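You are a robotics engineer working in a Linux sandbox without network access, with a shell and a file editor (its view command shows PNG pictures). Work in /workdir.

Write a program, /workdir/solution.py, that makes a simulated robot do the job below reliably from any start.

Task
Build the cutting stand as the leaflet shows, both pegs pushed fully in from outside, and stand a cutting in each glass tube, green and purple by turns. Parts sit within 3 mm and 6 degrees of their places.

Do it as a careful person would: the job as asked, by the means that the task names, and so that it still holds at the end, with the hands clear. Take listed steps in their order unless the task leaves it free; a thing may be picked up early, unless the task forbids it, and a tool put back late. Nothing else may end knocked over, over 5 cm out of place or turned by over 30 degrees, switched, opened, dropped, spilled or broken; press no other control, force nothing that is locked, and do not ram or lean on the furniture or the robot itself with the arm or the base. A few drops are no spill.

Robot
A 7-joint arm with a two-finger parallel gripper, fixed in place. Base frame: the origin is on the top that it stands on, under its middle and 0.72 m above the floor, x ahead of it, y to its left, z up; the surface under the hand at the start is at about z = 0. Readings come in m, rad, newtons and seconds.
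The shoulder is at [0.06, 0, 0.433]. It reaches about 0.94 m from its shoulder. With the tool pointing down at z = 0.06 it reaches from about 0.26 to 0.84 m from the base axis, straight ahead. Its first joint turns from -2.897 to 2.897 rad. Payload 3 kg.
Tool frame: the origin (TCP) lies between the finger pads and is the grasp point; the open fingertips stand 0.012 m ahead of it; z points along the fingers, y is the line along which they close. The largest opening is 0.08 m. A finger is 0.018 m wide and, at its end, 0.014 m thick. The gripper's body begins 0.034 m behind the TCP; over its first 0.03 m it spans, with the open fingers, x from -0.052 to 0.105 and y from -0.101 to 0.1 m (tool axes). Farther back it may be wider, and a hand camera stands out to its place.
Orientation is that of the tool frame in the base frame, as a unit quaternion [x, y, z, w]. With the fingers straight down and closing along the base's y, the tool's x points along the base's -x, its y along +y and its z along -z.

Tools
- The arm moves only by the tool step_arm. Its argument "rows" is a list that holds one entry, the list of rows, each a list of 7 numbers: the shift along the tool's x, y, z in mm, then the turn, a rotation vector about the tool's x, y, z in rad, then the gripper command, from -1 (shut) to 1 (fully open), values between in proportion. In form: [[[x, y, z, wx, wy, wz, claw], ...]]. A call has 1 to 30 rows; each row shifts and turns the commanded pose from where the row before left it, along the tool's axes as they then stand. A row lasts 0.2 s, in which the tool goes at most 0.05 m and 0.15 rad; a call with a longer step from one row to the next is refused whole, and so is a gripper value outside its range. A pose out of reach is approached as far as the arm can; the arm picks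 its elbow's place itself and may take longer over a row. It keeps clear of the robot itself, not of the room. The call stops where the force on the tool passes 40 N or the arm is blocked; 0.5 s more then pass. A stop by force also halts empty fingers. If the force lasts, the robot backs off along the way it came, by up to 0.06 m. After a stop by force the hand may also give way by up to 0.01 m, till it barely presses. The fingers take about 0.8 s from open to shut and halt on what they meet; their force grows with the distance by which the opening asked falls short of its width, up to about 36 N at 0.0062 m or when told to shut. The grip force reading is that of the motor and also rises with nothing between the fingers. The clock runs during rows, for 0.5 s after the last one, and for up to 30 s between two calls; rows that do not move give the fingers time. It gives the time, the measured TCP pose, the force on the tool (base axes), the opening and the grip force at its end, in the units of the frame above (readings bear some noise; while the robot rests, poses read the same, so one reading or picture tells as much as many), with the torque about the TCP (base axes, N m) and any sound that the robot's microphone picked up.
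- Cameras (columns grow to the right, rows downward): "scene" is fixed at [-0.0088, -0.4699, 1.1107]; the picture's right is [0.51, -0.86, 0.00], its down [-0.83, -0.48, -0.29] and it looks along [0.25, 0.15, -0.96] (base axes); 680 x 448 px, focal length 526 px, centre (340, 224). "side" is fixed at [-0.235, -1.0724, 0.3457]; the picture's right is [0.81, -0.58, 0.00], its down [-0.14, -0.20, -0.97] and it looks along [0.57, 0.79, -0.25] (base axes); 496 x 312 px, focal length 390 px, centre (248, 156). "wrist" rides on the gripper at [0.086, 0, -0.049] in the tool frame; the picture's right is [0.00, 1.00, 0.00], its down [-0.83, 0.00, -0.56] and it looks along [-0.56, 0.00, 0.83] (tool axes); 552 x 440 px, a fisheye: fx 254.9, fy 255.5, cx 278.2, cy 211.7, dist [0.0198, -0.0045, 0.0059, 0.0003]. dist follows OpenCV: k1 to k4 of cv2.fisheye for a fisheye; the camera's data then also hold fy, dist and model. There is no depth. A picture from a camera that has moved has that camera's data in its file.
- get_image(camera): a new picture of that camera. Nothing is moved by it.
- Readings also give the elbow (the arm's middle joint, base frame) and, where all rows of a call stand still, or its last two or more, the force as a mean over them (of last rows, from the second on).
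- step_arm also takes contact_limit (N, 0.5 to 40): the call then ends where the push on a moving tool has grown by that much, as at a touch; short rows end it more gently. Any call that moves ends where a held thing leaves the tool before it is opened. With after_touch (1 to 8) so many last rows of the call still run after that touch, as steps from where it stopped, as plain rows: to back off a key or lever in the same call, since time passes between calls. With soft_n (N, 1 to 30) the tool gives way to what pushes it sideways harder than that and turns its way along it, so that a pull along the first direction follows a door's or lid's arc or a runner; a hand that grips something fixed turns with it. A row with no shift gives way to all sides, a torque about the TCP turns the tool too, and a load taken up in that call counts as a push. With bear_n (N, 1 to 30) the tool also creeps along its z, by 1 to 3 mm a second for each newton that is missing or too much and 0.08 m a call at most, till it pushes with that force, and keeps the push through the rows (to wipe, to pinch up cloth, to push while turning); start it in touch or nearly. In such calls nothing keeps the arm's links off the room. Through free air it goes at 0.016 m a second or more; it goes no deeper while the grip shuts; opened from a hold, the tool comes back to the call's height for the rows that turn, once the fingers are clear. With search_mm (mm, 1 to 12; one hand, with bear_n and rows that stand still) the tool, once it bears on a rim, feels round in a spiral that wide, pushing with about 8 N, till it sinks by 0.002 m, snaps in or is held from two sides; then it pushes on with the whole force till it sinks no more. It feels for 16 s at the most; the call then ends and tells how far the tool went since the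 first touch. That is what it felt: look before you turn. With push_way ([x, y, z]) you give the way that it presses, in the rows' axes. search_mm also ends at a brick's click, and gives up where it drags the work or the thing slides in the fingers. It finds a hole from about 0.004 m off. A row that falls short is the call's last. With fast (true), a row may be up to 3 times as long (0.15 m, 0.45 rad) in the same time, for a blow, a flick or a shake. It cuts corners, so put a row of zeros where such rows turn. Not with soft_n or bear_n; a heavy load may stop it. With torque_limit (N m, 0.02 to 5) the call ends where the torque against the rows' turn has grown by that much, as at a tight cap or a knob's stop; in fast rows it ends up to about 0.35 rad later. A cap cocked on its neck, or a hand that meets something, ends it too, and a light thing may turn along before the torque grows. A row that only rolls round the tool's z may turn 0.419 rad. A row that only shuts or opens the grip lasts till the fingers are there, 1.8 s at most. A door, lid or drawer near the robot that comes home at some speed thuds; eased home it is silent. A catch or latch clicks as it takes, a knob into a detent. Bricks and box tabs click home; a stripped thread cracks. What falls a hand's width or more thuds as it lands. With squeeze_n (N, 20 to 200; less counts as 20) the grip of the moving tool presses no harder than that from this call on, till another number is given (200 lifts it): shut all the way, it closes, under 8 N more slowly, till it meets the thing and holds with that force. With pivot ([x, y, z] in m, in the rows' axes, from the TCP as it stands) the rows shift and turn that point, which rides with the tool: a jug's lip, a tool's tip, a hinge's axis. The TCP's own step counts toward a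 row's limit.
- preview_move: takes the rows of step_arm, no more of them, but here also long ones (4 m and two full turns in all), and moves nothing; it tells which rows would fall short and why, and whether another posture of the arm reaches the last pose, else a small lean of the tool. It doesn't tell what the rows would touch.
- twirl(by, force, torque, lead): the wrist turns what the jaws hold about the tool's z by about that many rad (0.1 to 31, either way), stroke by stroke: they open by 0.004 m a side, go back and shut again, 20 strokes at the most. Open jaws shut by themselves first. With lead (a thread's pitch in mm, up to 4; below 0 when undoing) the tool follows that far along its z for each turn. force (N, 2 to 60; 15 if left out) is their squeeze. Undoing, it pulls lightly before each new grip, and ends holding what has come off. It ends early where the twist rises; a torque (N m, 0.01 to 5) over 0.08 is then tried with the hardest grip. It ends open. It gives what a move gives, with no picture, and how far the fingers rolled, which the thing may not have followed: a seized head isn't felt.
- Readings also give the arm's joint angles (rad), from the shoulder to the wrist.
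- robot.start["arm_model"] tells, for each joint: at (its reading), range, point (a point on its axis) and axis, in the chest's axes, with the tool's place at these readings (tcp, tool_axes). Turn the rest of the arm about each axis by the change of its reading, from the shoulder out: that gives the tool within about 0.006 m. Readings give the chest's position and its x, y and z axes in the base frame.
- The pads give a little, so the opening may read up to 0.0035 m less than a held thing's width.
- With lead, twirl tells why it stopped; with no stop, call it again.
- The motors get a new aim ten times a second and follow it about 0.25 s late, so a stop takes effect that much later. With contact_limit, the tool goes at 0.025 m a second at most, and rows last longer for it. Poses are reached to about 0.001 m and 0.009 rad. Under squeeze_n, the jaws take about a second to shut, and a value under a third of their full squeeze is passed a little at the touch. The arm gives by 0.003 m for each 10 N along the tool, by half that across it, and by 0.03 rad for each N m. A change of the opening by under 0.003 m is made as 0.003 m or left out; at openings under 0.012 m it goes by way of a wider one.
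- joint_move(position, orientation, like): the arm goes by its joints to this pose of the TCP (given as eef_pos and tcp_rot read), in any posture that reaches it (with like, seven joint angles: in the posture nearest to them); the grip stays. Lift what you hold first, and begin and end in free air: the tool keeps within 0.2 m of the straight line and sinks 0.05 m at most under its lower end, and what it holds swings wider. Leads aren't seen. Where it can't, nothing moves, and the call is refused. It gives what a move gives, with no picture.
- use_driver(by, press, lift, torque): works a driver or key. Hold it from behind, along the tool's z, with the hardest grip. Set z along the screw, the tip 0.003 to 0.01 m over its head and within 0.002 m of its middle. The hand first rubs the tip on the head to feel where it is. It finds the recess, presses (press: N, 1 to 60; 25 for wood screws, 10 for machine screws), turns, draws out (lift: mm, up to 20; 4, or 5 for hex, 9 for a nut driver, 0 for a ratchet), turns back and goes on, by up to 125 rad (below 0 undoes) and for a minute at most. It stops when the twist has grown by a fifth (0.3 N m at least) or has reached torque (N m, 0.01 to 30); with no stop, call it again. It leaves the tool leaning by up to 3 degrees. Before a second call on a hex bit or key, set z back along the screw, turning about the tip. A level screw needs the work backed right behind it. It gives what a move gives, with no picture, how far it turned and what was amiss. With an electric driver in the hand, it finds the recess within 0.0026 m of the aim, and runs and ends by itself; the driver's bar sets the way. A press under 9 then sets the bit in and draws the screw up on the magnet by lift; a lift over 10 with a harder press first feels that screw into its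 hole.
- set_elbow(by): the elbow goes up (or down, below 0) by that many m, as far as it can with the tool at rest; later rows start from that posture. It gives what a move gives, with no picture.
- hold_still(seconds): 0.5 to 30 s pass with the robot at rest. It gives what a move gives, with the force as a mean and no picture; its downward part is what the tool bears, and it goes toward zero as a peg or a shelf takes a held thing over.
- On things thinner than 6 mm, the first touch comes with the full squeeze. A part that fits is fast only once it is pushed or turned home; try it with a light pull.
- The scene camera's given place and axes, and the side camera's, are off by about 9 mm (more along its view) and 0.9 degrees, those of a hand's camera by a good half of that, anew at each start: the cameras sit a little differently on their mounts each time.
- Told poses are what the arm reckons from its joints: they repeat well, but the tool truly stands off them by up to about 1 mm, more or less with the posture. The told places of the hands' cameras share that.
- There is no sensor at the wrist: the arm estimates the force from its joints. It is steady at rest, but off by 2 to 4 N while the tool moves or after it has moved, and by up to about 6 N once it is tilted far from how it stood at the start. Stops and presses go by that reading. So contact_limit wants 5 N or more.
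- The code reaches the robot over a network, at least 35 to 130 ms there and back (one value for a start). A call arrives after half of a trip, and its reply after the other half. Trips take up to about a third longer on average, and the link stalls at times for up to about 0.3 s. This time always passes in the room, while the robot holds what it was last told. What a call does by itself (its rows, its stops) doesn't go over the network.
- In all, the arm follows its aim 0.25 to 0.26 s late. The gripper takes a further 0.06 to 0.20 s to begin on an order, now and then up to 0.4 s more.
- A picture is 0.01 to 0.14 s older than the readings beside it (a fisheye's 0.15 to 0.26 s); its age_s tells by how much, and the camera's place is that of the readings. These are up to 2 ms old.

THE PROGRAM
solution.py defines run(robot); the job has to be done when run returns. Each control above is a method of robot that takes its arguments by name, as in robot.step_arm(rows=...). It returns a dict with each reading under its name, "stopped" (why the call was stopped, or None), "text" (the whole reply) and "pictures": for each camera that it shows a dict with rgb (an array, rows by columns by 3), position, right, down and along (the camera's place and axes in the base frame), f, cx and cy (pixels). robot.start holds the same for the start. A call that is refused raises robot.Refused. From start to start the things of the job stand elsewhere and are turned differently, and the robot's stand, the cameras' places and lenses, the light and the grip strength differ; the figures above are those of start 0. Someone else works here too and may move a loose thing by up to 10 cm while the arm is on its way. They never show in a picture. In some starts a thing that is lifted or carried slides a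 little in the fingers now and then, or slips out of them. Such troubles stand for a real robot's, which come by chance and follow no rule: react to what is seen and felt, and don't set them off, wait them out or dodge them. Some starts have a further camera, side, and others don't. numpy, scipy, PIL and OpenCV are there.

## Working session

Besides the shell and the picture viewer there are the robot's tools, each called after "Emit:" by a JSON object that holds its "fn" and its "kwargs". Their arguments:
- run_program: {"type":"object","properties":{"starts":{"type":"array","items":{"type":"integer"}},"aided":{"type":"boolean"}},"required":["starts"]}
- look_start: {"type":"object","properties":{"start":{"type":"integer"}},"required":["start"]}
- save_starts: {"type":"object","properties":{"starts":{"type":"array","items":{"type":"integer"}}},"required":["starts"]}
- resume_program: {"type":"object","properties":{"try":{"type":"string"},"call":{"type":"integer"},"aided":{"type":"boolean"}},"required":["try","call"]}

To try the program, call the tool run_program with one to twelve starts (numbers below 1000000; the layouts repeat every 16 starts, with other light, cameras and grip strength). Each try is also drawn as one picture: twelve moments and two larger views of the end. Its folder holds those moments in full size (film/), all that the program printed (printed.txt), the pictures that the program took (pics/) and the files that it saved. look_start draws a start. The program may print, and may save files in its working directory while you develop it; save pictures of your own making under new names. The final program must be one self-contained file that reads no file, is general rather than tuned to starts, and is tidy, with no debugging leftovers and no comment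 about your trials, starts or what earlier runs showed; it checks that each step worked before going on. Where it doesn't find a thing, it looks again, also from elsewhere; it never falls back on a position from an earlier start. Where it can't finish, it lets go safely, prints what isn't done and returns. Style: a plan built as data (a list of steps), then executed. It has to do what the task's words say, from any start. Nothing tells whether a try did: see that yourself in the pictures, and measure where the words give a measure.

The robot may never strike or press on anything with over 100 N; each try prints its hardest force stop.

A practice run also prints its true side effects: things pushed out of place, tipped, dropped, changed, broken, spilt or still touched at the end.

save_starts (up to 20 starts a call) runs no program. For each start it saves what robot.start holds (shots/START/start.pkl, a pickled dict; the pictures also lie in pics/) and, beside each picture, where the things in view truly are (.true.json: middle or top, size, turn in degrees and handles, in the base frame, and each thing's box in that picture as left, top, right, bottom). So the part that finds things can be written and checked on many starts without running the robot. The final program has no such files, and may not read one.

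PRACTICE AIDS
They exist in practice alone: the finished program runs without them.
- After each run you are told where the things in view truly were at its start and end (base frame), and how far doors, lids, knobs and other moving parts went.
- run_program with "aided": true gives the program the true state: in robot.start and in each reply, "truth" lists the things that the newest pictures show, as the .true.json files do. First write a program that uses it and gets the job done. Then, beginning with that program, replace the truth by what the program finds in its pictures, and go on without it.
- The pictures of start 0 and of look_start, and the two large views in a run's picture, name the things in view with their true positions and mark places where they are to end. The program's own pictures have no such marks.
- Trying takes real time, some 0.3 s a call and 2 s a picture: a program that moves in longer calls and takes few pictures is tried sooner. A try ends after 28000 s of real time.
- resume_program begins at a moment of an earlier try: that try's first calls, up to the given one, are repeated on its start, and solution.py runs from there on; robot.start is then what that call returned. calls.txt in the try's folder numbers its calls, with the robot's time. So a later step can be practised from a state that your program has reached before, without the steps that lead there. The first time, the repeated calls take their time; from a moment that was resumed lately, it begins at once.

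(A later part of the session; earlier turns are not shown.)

View /workdir/v/a.png

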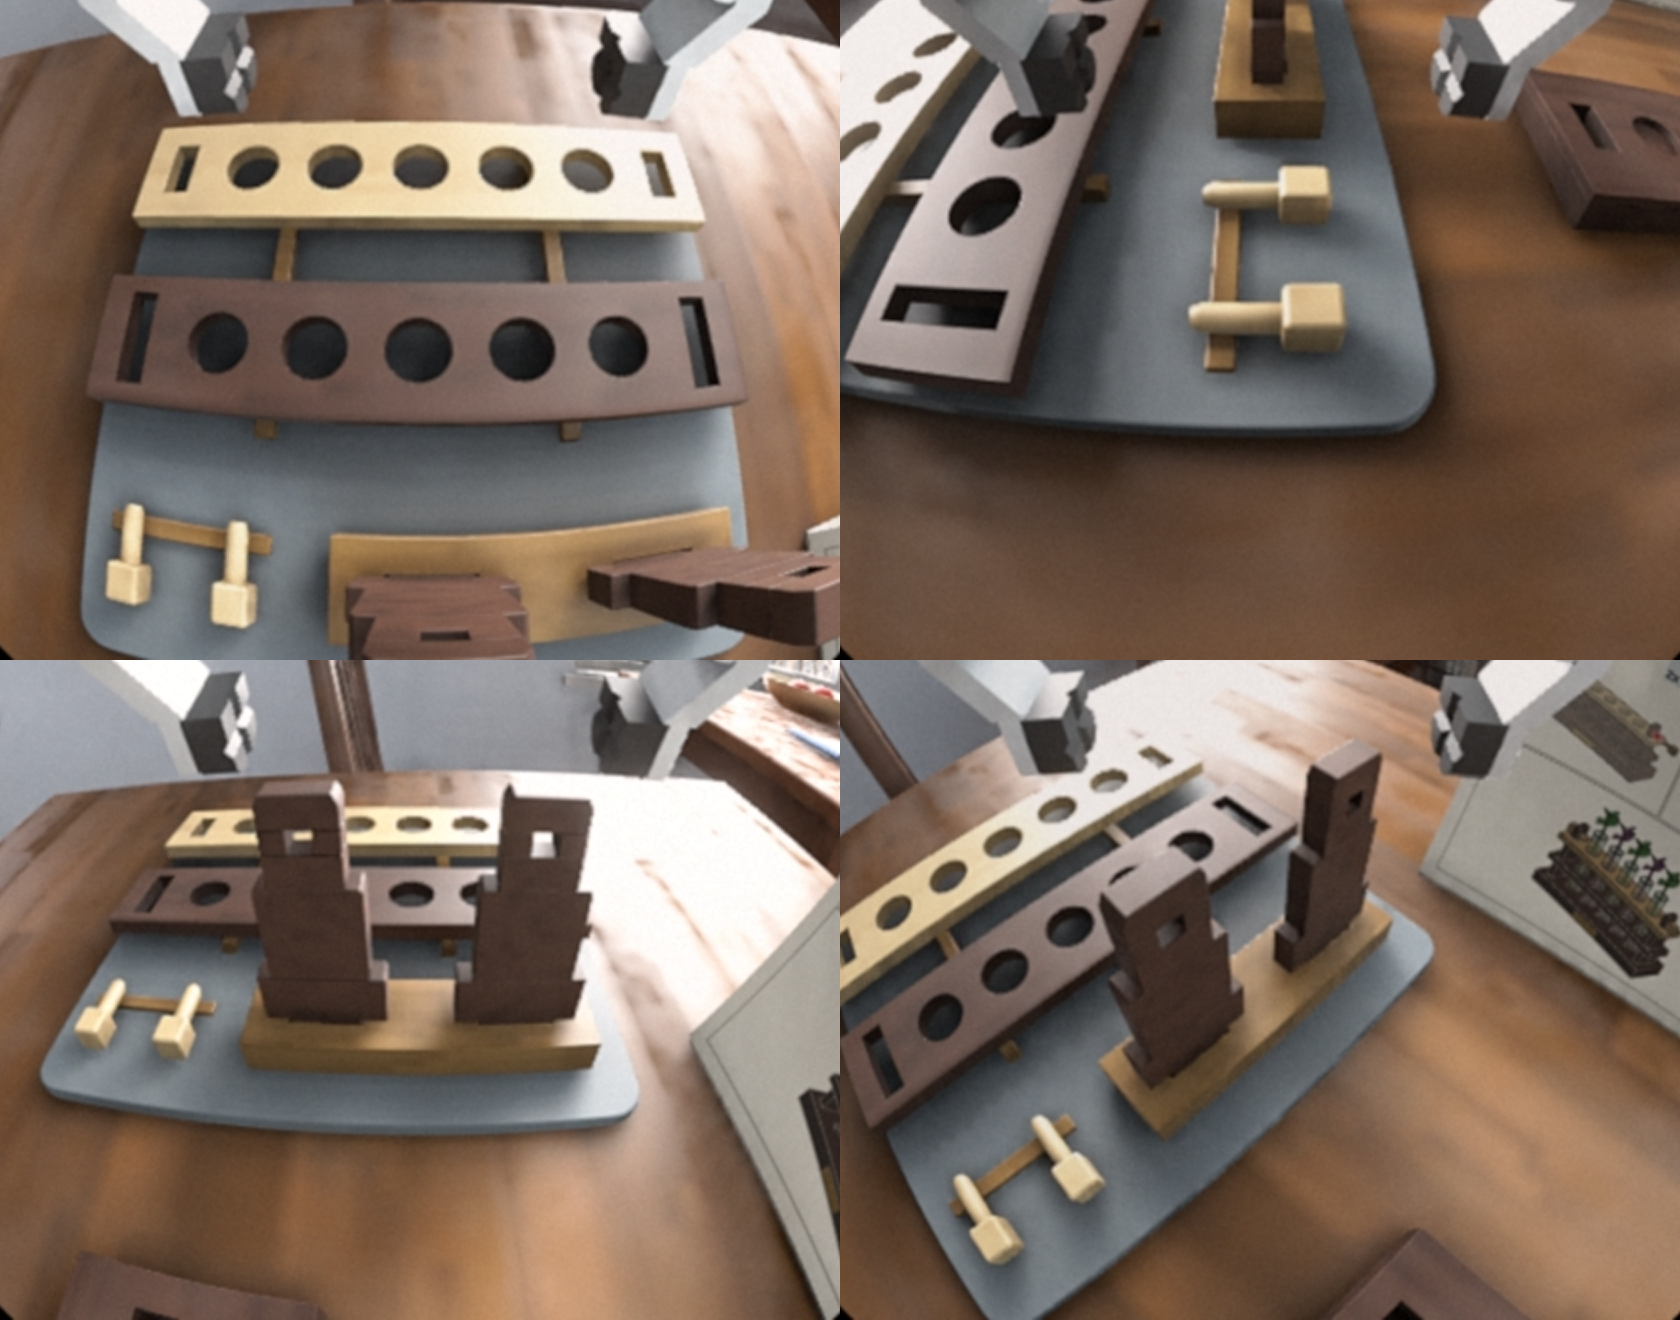

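```bash
cd /workdir && ls -la . src runs v | head -120 && cat src/00_head.py src/10_shapes.py src/20_vision.py
```

```text
.:
total 84
drwxr-xr-x  8 agent agent 4096 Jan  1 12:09 .
drwxr-xr-x 22 root  root  4096 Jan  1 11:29 ..
-rw-r--r--  1 agent agent 2550 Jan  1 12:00 ba0.py
-rw-r--r--  1 agent agent 2739 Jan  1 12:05 ba1.py
-rw-r--r--  1 agent agent  176 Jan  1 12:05 cal0.npy
-rw-r--r--  1 agent agent  176 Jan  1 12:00 cal7.npy
-rw-r--r--  1 agent agent 1079 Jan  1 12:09 dev.py
-rw-r--r--  1 agent agent 1564 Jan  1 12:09 fit7.pkl
-rw-r--r--  1 agent agent 2181 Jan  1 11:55 kin.py
-rw-r--r--  1 agent agent 3380 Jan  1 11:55 lib0.py
drwxr-xr-x  2 agent agent 4096 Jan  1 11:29 pics
drwxr-xr-x  5 agent agent 4096 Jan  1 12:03 runs
-rw-r--r--  1 agent agent  474 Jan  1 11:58 sheet.py
drwxr-xr-x 18 agent agent 4096 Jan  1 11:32 shots
-rw-r--r--  1 agent agent 7975 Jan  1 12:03 solution.py
drwxr-xr-x  2 agent agent 4096 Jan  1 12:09 src
drwxr-xr-x  3 agent agent 4096 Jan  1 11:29 start0
-rw-r--r--  1 agent agent 1209 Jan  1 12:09 t1.py
-rw-r--r--  1 agent agent 2717 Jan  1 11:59 util.py
drwxr-xr-x  2 agent agent 4096 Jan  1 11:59 v

runs:
total 20
drwxr-xr-x 5 agent agent 4096 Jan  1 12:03 .
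drwxr-xr-x 8 agent agent 4096 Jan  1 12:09 ..
drwxr-xr-x 4 agent agent 4096 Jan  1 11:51 002_start0
drwxr-xr-x 4 agent agent 4096 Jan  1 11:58 003_start7
drwxr-xr-x 4 agent agent 4096 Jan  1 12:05 004_start0

src:
total 36
drwxr-xr-x 2 agent agent  4096 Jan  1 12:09 .
drwxr-xr-x 8 agent agent  4096 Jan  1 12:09 ..
-rw-r--r-- 1 agent agent  2266 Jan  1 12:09 00_head.py
-rw-r--r-- 1 agent agent 10450 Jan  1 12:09 10_shapes.py
-rw-r--r-- 1 agent agent 10827 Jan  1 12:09 20_vision.py

v:
total 16364
drwxr-xr-x 2 agent agent    4096 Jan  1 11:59 .
drwxr-xr-x 8 agent agent    4096 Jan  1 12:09 ..
-rw-r--r-- 1 agent agent 2026396 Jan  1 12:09 a.png
-rw-r--r-- 1 agent agent  717830 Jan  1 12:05 b.png
-rw-r--r-- 1 agent agent 2692494 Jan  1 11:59 c.png
-rw-r--r-- 1 agent agent 1735299 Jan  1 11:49 sc0.png
-rw-r--r-- 1 agent agent 1914497 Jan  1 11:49 sc1.png
-rw-r--r-- 1 agent agent 1857908 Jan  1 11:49 sc2.png
-rw-r--r-- 1 agent agent 1742013 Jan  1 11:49 sc3.png
-rw-r--r-- 1 agent agent 2254938 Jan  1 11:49 sd0.png
-rw-r--r-- 1 agent agent 1786254 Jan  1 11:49 sd1.png
"""Builds the cutting stand, fills it with glass tubes and stands a cutting in each tube."""
import itertools

import cv2
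import numpy as np
from scipy.spatial.transform import Rotation

MM = 1e-3
DEG = np.pi / 180
EX, EY, EZ = np.eye(3)


class Trouble(Exception):
    """A step didn't work out; it may be tried again."""


# ---------------------------------------------------------------- poses (4 x 4, metres)

def unit(v):
    v = np.asarray(v, float)
    return v / np.maximum(np.linalg.norm(v, axis=-1, keepdims=True), 1e-12)


def pose(position=(0, 0, 0), turn=(0, 0, 0)):
    """The pose with this position and this rotation vector; both may be stacks."""
    position, turn = np.broadcast_arrays(np.asarray(position, float), np.asarray(turn, float))
    T = np.zeros(position.shape[:-1] + (4, 4))
    T[..., :3, :3] = Rotation.from_rotvec(turn.reshape(-1, 3).copy()).as_matrix().reshape(turn.shape + (3,))
    T[..., :3, 3] = position
    T[..., 3, 3] = 1
    return T


def frame(position, z, x):
    """The pose whose z axis is z and whose x axis is as near to x as can be."""
    z = unit(z)
    x = unit(x - z * np.dot(x, z))
    T = np.eye(4)
    T[:3] = np.column_stack([x, np.cross(z, x), z, position])
    return T


def inv(T):
    return np.linalg.inv(T)


def moved(T, shift):
    """The pose T, shifted in the base's axes."""
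    T = T.copy()
    T[..., :3, 3] += shift
    return T


def carry(T, points):
    return np.asarray(points) @ T[:3, :3].T + T[:3, 3]


def twist(T):
    """Shift and rotation vector of a pose, as six numbers."""
    return np.concatenate([T[:3, 3], Rotation.from_matrix(T[:3, :3]).as_rotvec()])


def gap(A, B):
    """Distance and angle between two poses."""
    d = twist(inv(A) @ B)
    return np.linalg.norm(d[:3]), np.linalg.norm(d[3:])


def blend(A, B, share):
    d = twist(inv(A) @ B)
    return A @ pose(np.multiply.outer(share, d[:3]), np.multiply.outer(share, d[3:]))


def heading(angle):
    return np.array([np.cos(angle), np.sin(angle), 0.0])


def yaw_of(T):
    return np.arctan2(T[1, 0], T[0, 0])


def steps(reach, step):
    """Offsets from -reach to reach, the small ones first."""
    count = int(round(reach / step))
    return np.array(sorted(np.arange(-count, count + 1) * step, key=abs))


# ---------------------------------------------------------------- shapes of the things

class Shape:
    """Solid blocks, and the edges that show in a picture. Sizes are given in mm."""

    SAMPLES = np.linspace(-0.4, 0.4, 5)

    def __init__(self, piece=7.0):
        self.piece = piece
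        self.points = np.zeros((0, 5, 3))
        self.outward = np.zeros((0, 3))
        self.blocks, self.bores, self.rods = [], [], []

    def _add(self, points, outward):
        self.points = np.concatenate([self.points, points * MM])
        self.outward = np.concatenate([self.outward, np.broadcast_to(unit(outward), (len(points), 3))])

    def _shares(self, length, least=1):
        count = max(least, int(round(length / self.piece)))
        return (np.arange(count)[:, None] + 0.5 + self.SAMPLES) / count

    def line(self, a, b, outward):
        a, b = np.array(a, float), np.array(b, float)
        trim = unit(b - a) * min(1.0, 0.1 * np.linalg.norm(b - a))
        a, b = a + trim, b - trim
        self._add(a + self._shares(np.linalg.norm(b - a))[..., None] * (b - a), outward)
        return self

    def ring(self, centre, radius, radial, axial):
        """A circle round z; its edge faces outward by these shares of the radius and of z."""
        angle = 2 * np.pi * self._shares(2 * np.pi * radius, 8)
        spoke = np.stack([np.cos(angle), np.sin(angle), 0 * angle], -1)
        self._add(np.array(centre) + radius * spoke, radial * spoke[:, 2] + axial * EZ)
        return self

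    def oblong(self, centre, half, axis, radial, axial):
        """A rectangle square to an axis."""
        axes = np.eye(3)
        for i, j in itertools.permutations([k for k in range(3) if k != axis]):
            for side in (-1, 1):
                middle = np.array(centre) + side * half[i] * axes[i]
                self.line(middle - half[j] * axes[j], middle + half[j] * axes[j],
                          radial * side * axes[i] + axial * axes[axis])
        return self

    def solid(self, low, high):
        low, high = np.array(low) * MM, np.array(high) * MM
        self.blocks.append(np.concatenate([(low + high) / 2, (high - low) / 2]))
        return self

    def box(self, low, high, foot=True):
        """A block with its edges; foot tells whether the lower ones are among them."""
        low, high = np.array(low, float), np.array(high, float)
        centre, half = (low + high) / 2, (high - low) / 2
        for side in (1, -1) if foot else (1,):
            self.oblong(centre + side * half[2] * EZ, half, 2, 1, side)
        for sx, sy in itertools.product((-1, 1), repeat=2):
            corner = centre + half * [sx, sy, 0]
            self.line(corner - half[2] * EZ, corner + half[2] * EZ, [sx, sy, 0])
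        return self.solid(low, high)

    def bore(self, centre, half, axis, is_round, sides=(-1, 1)):
        """A hole in the last block."""
        centre = np.array(centre, float)
        for side in sides:
            mouth = centre + side * half[axis] * np.eye(3)[axis]
            if is_round:
                self.ring(mouth, half[0], -1, side)
            else:
                self.oblong(mouth, half, axis, -1, side)
        self.bores.append((len(self.blocks) - 1, centre * MM, np.array(half) * MM, is_round))
        return self

    def rod(self, a, b, radius):
        """A cylinder, of which the two outlines show."""
        a, b = np.array(a, float), np.array(b, float)
        spine = a + self._shares(np.linalg.norm(b - a))[..., None] * (b - a)
        self.rods.append((spine * MM, unit(b - a), radius * MM))
        return self

    def edges(self, eye):
        """Pieces of edge, five points each, and their outward directions, for an eye at this place."""
        points, outward = [self.points], [self.outward]
        for spine, axis, radius in self.rods:
            away = eye - spine[0, 0]
            away = away - axis * (away @ axis)
            share = min(radius / np.linalg.norm(away), 0.99)
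            for side in (-1, 1):
                normal = share * unit(away) + side * np.sqrt(1 - share ** 2) * np.cross(axis, unit(away))
                points.append(spine + radius * normal)
                outward.append(np.tile(normal, (len(spine), 1)))
        return np.concatenate(points), np.concatenate(outward)

    def hides(self, eye, points):
        """Which points lie behind the blocks for an eye at this place."""
        hidden = np.zeros(len(points), bool)
        ray = points - eye
        ray[np.abs(ray) < 1e-9] = 1e-9
        for index, block in enumerate(self.blocks):
            a, b = (block[:3] - block[3:] - eye) / ray, (block[:3] + block[3:] - eye) / ray
            near, far = np.minimum(a, b).max(1).clip(0), np.maximum(a, b).min(1).clip(None, 1)
            hit = near < far
            if not hit.any():
                continue
            passage = eye + np.stack([near, far])[..., None] * ray
            for owner, centre, half, is_round in self.bores:
                if owner == index:
                    off = np.abs(passage - centre) / (half + 1e-5)
                    inside = off.max(-1) < 1
                    if is_round:
                        inside &= np.hypot(off[..., 0], off[..., 1]) < 1
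                    hit &= ~inside.all(0)
            hidden |= hit
        return hidden


HOLES = np.arange(-2, 3) * 40.0     # mm along the stand
END_AT = 118.0
BASE_TOP, CUP_DEPTH = 22.0, 3.0
TENON, LOW_SEAT, TOP_SEAT, END_TOP, PEG_HEIGHT = 18.0, 23.0, 66.0, 101.0, 84.0
RAIL_THICK = 10.0
TUBE_LENGTH, TUBE_RADIUS = 115.0, 12.0
STEM_LENGTH, STEM_RADIUS, LEAF_AT = 157.0, 2.5, 128.0
SHEET = 8.0                         # the tray and the board are this thick


def base_shape():
    """Origin in the middle of the top, x along it."""
    s = Shape().box([-138, -42, -BASE_TOP], [138, 42, 0], foot=False)
    for x in (-END_AT, END_AT):
        s.bore([x, 0, -10], [6.5, 15.5, 10], 2, False, sides=(1,))
    for x in HOLES:
        s.bore([x, 0, -CUP_DEPTH / 2], [13.3, 13.3, CUP_DEPTH / 2], 2, True, sides=(1,))
    return s


def rail_shape(slot):
    """Origin in the middle of the rail, x along it."""
    half = RAIL_THICK / 2
    s = Shape().box([-138, -28, -half], [138, 28, half])
    for x in (-END_AT, END_AT):
        s.bore([x, 0, 0], [6.5, slot / 2, half], 2, False)
    for x in HOLES:
        s.bore([x, 0, 0], [13, 13, half], 2, True)
    return s


def end_shape():
    """Origin between the shoulders that rest on the base, x through the thickness, z up."""
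    s = Shape(5.0)
    profile = [(0, -TENON), (15, -TENON), (15, 0), (26, 0), (26, LOW_SEAT), (20, LOW_SEAT), (20, TOP_SEAT),
               (13.5, TOP_SEAT), (13.5, END_TOP - 2.5), (11, END_TOP), (0, END_TOP)]
    for side in (-1, 1):
        corners = np.array([(0, side * y, z) for y, z in profile])
        normals = side * np.cross(unit(np.diff(corners, axis=0)), EX)
        for a, b, normal in zip(corners, corners[1:], normals):
            for face in (-1, 1):
                s.line(a + 6 * face * EX, b + 6 * face * EX, normal + face * EX)
        for corner, before, after in zip(corners[1:], normals, normals[1:]):
            s.line(corner - 6 * EX, corner + 6 * EX, before + after)
    for width, low, high in ((15, -TENON, 0), (26, 0, LOW_SEAT), (20, LOW_SEAT, TOP_SEAT),
                             (11, END_TOP - 2.5, END_TOP), (13.5, TOP_SEAT, END_TOP - 2.5)):
        s.solid([-6, -width, low], [6, width, high])
    return s.bore([0, 0, PEG_HEIGHT], [6, 4.6, 4.6], 0, False)


def peg_shape():
    """Origin where the shaft leaves the head, x along the shaft."""
    s = Shape(4.0).box([-16, -7, -7], [0, 7, 7]).rod([1, 0, 0], [20, 0, 0], 4)
    s.line([24, -2, 0], [24, 2, 0], EX).line([24, 0, -2], [24, 0, 2], EX)
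    return s.solid([0, -2.8, -2.8], [23.5, 2.8, 2.8])


def tube_shape():
    """Origin in the middle of the bottom, z up."""
    s = Shape().rod([0, 0, 3], [0, 0, TUBE_LENGTH - 3], TUBE_RADIUS)
    s.ring([0, 0, TUBE_LENGTH], TUBE_RADIUS, 1, 1).ring([0, 0, 0], TUBE_RADIUS, 1, -1)
    return s.solid([-TUBE_RADIUS, -TUBE_RADIUS, 0], [TUBE_RADIUS, TUBE_RADIUS, TUBE_LENGTH])


def cutting_shape():
    """Origin at the cut end, z along the stem, y along the wide pair of leaves."""
    s = Shape().solid([-STEM_RADIUS, -STEM_RADIUS, 0], [STEM_RADIUS, STEM_RADIUS, LEAF_AT])
    s.solid([-12, -34, LEAF_AT], [12, 34, LEAF_AT + 14])
    return s.solid([-16, -14, LEAF_AT + 14], [16, 14, STEM_LENGTH])


def board_shape():
    """Origin on the table under the middle of the tube rack, x along it, y towards the cuttings' rack."""
    s = Shape(10.0).solid([-130, -75, 0], [130, 205, SHEET])
    s.line([-118, -75, SHEET], [118, -75, SHEET], [0, -1, 1]).line([-118, 205, SHEET], [118, 205, SHEET], [0, 1, 1])
    for side in (-1, 1):
        s.line([130 * side, -63, SHEET], [130 * side, 193, SHEET], [side, 0, 1])
    s.box([-125, 102, SHEET], [125, 132, 58]).box([-125, -20, SHEET], [125, 20, 48])
    for x in np.arange(-2, 3) * 50.0:
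        s.bore([x, 0, 28], [13, 13, 20], 2, True, sides=(1,))
    return s


def tray_shape():
    """Origin on the table under the lower rail's place, x along the rails."""
    s = Shape(10.0).solid([-128, -122, 0], [128, 122, SHEET])
    s.line([-116, -122, SHEET], [116, -122, SHEET], [0, -1, 1]).line([-116, 122, SHEET], [116, 122, SHEET], [0, 1, 1])
    for side in (-1, 1):
        s.line([128 * side, -110, SHEET], [128 * side, 110, SHEET], [side, 0, 1])
    return s.box([-34, -105, SHEET], [122, -75, 24])


def hand_shape(opening):
    """The fingers, the body with its box and camera, and the flange, in the tool's axes."""
    s, y = Shape(), opening / MM / 2
    for inner, outer, low, high in ((0, 14, -6, 12), (7, 22, -18, -4), (12, 27, -36, -16)):
        s.solid([-9.5, y + inner, low], [9.5, y + outer, high]).solid([-9.5, -y - outer, low], [9.5, -y - inner, high])
    s.solid([-23, -103, -60], [23, 103, -34]).solid([-32, -105, -125], [32, 105, -60])
    s.solid([-53, -18, -84], [-23, 18, -37]).solid([68, -17, -88], [110, 17, -38])
    s.solid([28, -7, -102], [80, 7, -68])
    return s.solid([-75, -75, -152], [45, 45, -108])


class Body:
    """A thing with its pose: in the base frame, or in the tool's while it is held."""

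    def __init__(self, name, shape, T=None):
        self.name, self.shape, self.T = name, shape, T
        self.held = False
        self.glass = False

    def at(self, tool):
        return tool @ self.T if self.held else self.T


# ---------------------------------------------------------------- pictures

CAMERA = pose([0.086, 0, -0.0493]) @ pose(turn=-34.2 * DEG * EY) @ pose(turn=90 * DEG * EZ)


class Mount:
    """How a camera truly sits, as against what is told of it."""

    def __init__(self):
        self.T = np.eye(4)


class View:
    """One picture, with its camera's pose and lens."""

    def __init__(self, picture, mount, opening=None):
        self.rgb = np.asarray(picture["rgb"])[..., :3].astype(np.float32)
        self.told = frame(picture["position"], picture["along"], np.asarray(picture["right"], float))
        self.mount = mount
        self.focal = np.array([picture["f"], picture.get("fy", picture["f"])], float)
        self.centre = np.array([picture["cx"], picture["cy"]], float)
        self.dist = picture["dist"] if picture.get("model") == "fisheye" else None
        self.size = np.array(self.rgb.shape[1::-1])
        self.tool, self.hand = None, None
        if opening is not None:
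            self.tool = self.told @ inv(CAMERA)
            self.hand = Body("hand", hand_shape(opening), self.tool)

    @property
    def T(self):
        return self.told @ self.mount.T

    def _bend(self, angle):
        return 1 + sum(k * angle ** (2 * i + 2) for i, k in enumerate(self.dist))

    def project(self, points):
        T = self.T
        c = (points - T[:3, 3]) @ T[:3, :3]
        if self.dist is None:
            return self.centre + self.focal * c[..., :2] / np.maximum(c[..., 2:], 1e-6)
        off = np.maximum(np.hypot(c[..., :1], c[..., 1:2]), 1e-9)
        angle = np.arctan2(off, c[..., 2:])
        return self.centre + self.focal * c[..., :2] * (angle * self._bend(np.minimum(angle, 1.3)) / off)

    def rays(self, pixels):
        """Directions in the base frame."""
        p = (np.asarray(pixels, float) - self.centre) / self.focal
        if self.dist is None:
            return unit(np.concatenate([p, np.ones_like(p[..., :1])], -1)) @ self.T[:3, :3].T
        off = np.maximum(np.linalg.norm(p, axis=-1, keepdims=True), 1e-9)
        angle = off
        for _ in range(6):
            angle = off / self._bend(np.minimum(angle, 1.3))
        return np.concatenate([p * np.sin(angle) / off, np.cos(angle)], -1) @ self.T[:3, :3].T

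    def on_level(self, pixels, height):
        rays, eye = self.rays(pixels), self.T[:3, 3]
        return eye + rays * ((height - eye[2]) / np.minimum(rays[..., 2:], -1e-3))

    def inside(self, pixels, border=4):
        ok = ((pixels > border) & (pixels < self.size - 1 - border)).all(-1)
        if self.dist is not None:
            ok &= np.linalg.norm(pixels - self.centre, axis=-1) < self.size[0] / 2 - 6 - border
        return ok

    def shows(self, points, bodies):
        """Which points are in the picture and not behind the hand or one of these bodies."""
        seen = self.inside(self.project(points))
        eye = self.T[:3, 3]
        for body in list(bodies) + ([self.hand] if self.hand else []):
            if not body.glass and seen.any():
                back = inv(body.at(self.tool))
                seen[seen] = ~body.shape.hides(carry(back, eye), carry(back, points[seen]))
        return seen

    def edges(self, body, others):
        """The pieces of a body's edges that should show, in its own axes."""
        T = body.at(self.tool)
        points, outward = body.shape.edges(carry(inv(T), self.T[:3, 3]))
        probes = carry(T, points[:, ::2] + 0.4 * MM * outward[:, None])
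        seen = self.shows(probes.reshape(-1, 3), [body] + [b for b in others if b is not body])
        seen = seen.reshape(-1, 3).all(1)
        pixels = self.project(carry(T, points[:, [0, -1]]))
        return points[seen & (np.linalg.norm(pixels[:, 1] - pixels[:, 0], axis=-1) > 1.2)]


def sample(image, pixels):
    flat = pixels.reshape(-1, 2).astype(np.float32)
    padded = np.resize(flat, (-(-len(flat) // 1024), 1024, 2))
    values = cv2.remap(image, padded, None, cv2.INTER_LINEAR, borderMode=cv2.BORDER_REPLICATE)
    return values.reshape(padded.shape[0] * 1024, -1)[:len(flat)].reshape(pixels.shape[:-1] + (-1,))


def edge_map(rgb, blur):
    """Edges as doubled-angle vectors of a length up to one, whichever side is the brighter."""
    smooth = cv2.GaussianBlur(rgb, (0, 0), 0.7)
    gx, gy = (cv2.Sobel(smooth, cv2.CV_32F, dx, 1 - dx, scale=1 / 8) for dx in (1, 0))
    xx, yy, xy = (gx * gx).sum(-1), (gy * gy).sum(-1), (gx * gy).sum(-1)
    faint = 1.5 + 0.035 * cv2.GaussianBlur(smooth.mean(-1), (0, 0), 3)
    power = np.maximum(xx + yy, 0.8 * cv2.dilate(xx + yy, np.ones((3, 3), np.uint8)))
    field = np.dstack([xx - yy, 2 * xy]) / (power + faint ** 2)[..., None]
    return cv2.GaussianBlur(field, (0, 0), blur) if blur else field


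def doubled(tangent):
    """The doubled-angle vector of the normal to this direction."""
    t = unit(tangent)
    return np.stack([t[..., 1] ** 2 - t[..., 0] ** 2, -2 * t[..., 0] * t[..., 1]], -1)


def sweep(body, poses, views, others, blur=1.0):
    """How well each of these poses, all near to the body's own, matches the edges in the views."""
    total, count = np.zeros(len(poses)), 0
    for view in views:
        pieces = view.edges(body, others)
        pieces = pieces[::1 + len(pieces) // 160]
        if not len(pieces):
            continue
        ends = view.project(carry(body.at(view.tool), pieces[:, [0, -1]]))
        stack = view.tool @ poses if body.held else poses
        pixels = view.project(np.einsum("hij,nj->hni", stack[:, :3, :3], pieces[:, 2]) + stack[:, None, :3, 3])
        match = (sample(edge_map(view.rgb, blur), pixels) * doubled(ends[:, 1] - ends[:, 0])).sum(-1)
        total += (match * view.inside(pixels)).sum(1)
        count += len(pieces)
    return total / max(count, 1)


def find_edges(view, points, reach):
    """Looks across each piece of edge; gives its normal, and the offsets and strengths of the best steps."""
    pixels = view.project(points)
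    normal = unit(np.gradient(pixels, axis=1))[..., ::-1] * [-1, 1]
    offsets = np.arange(-reach - 1.5, reach + 1.6, 0.5)
    profile = sample(view.rgb, pixels[:, :, None] + offsets[:, None] * normal[:, :, None]).mean(1)
    profile = (profile[:, :-2] + 2 * profile[:, 1:-1] + profile[:, 2:]) / 4
    slope = np.linalg.norm(profile[:, 2:] - profile[:, :-2], axis=-1)
    slope /= 1.5 + 0.035 * profile.mean((1, 2))[:, None]
    left, middle, right = slope[:, :-2], slope[:, 1:-1], slope[:, 2:]
    peak = np.where((middle > left) & (middle >= right), middle, 0)
    where = offsets[3:-3] + 0.25 * (left - right) / np.minimum(left - 2 * middle + right, -1e-6)
    best = np.argsort(-peak, 1)[:, :3]
    peak, where = np.take_along_axis(peak, best, 1), np.take_along_axis(where, best, 1)
    strength = peak ** 2 / (1 + peak ** 2) * np.sqrt(peak / np.maximum(peak[:, :1], 1e-6))
    return normal[:, 2], np.where(peak > 0, where, 0), strength


def crowded(view, points):
    """Pieces that lie so close beside another that the two blur into one."""
    pixels = view.project(points[:, [0, 2, 4]])
    along, length = unit(pixels[:, 2] - pixels[:, 0]), np.linalg.norm(pixels[:, 2] - pixels[:, 0], axis=-1)
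    apart = pixels[None, :, 1] - pixels[:, None, 1]
    across = np.abs(apart[..., 0] * along[:, None, 1] - apart[..., 1] * along[:, None, 0])
    beside = np.abs((apart * along[:, None]).sum(-1)) < 0.7 * length[:, None]
    return (beside & (np.abs(along @ along.T) > 0.9) & (across > 0.6) & (across < 2.8)).any(1)


def fit(views, free, others=(), mount=None, reach=(6, 3, 2)):
    """Moves bodies till their edges lie on those in the views.

    free lists (body, expected pose, spread), the spread as six numbers in the body's own axes; mount is such a
    triple for the camera's mount. Gives for each body the share of its edges that were found, and their number.
    """
    unknowns = list(free) + ([mount] if mount else [])
    bodies = [body for body, _, _ in free]
    blockers = bodies + [b for b in others if b not in bodies]
    stiffness = np.concatenate([np.asarray(spread, float) ** -2 for _, _, spread in unknowns])
    found = {body: (0.0, 0) for body in bodies}
    for width in reach:
        rows, offsets, strengths, owners = [], [], [], []
        for view, (index, body) in itertools.product(views, enumerate(bodies)):
            pieces = view.edges(body, blockers)
            if not len(pieces):
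                continue
            T = body.at(view.tool)
            points = carry(T, pieces)
            normal, where, strength = find_edges(view, points, width)
            middle = points[:, 2]
            pull = ((view.project(middle[:, None] + 1e-5 * np.eye(3)) - view.project(middle)[:, None])
                    * normal[:, None]).sum(-1) / 1e-5
            J = np.zeros((len(pieces), len(stiffness)))
            own = pull @ T[:3, :3]
            J[:, 6 * index:6 * index + 6] = np.hstack([own, np.cross(pieces[:, 2], own)])
            if mount and view.mount is mount[0]:
                own = pull @ view.T[:3, :3]
                J[:, -6:] = -np.hstack([own, np.cross(carry(inv(view.T), middle), own)])
            trust = np.where(crowded(view, points), 0.15, 1.0)
            rows.append(J)
            offsets.append(where)
            strengths.append(np.column_stack([strength, trust]))
            owners.append(np.full(len(pieces), index))
        if not rows:
            break
        J, offsets, strengths, owners = (np.concatenate(a) for a in (rows, offsets, strengths, owners))
        strengths, trust = strengths[:, :3], strengths[:, 3]
        astray = np.concatenate([twist(inv(expected) @ thing.T) for thing, expected, _ in unknowns])
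        change = np.zeros(len(stiffness))
        for scale in np.geomspace(max(width / 2, 0.6), max(width / 6, 0.5), 6):
            miss = offsets - (J @ change)[:, None]
            vote = strengths / (1 + (miss / scale) ** 2) ** 2
            pick = vote.argmax(1)[:, None]
            weight = trust * np.take_along_axis(vote, pick, 1)[:, 0] / max(scale, 0.7) ** 2
            aim = np.take_along_axis(offsets, pick, 1)[:, 0]
            change = np.linalg.solve((J.T * weight) @ J + np.diag(stiffness), J.T @ (weight * aim) - stiffness * astray)
        for index, (thing, _, _) in enumerate(unknowns):
            thing.T = thing.T @ pose(*change[6 * index:6 * index + 6].reshape(2, 3))
        hit = (strengths * (np.abs(offsets - (J @ change)[:, None]) < 1.0)).max(1)
        for index, body in enumerate(bodies):
            mine = trust * (owners == index)
            found[body] = (float(mine @ hit / max(mine.sum(), 1)), int(mine.sum()))
    return found


def spread(shift, turn):
    """Six numbers from shifts in mm and turns in degrees, each one number or three."""
    return np.concatenate([np.broadcast_to(shift, 3) * MM, np.broadcast_to(turn, 3) * DEG])
```

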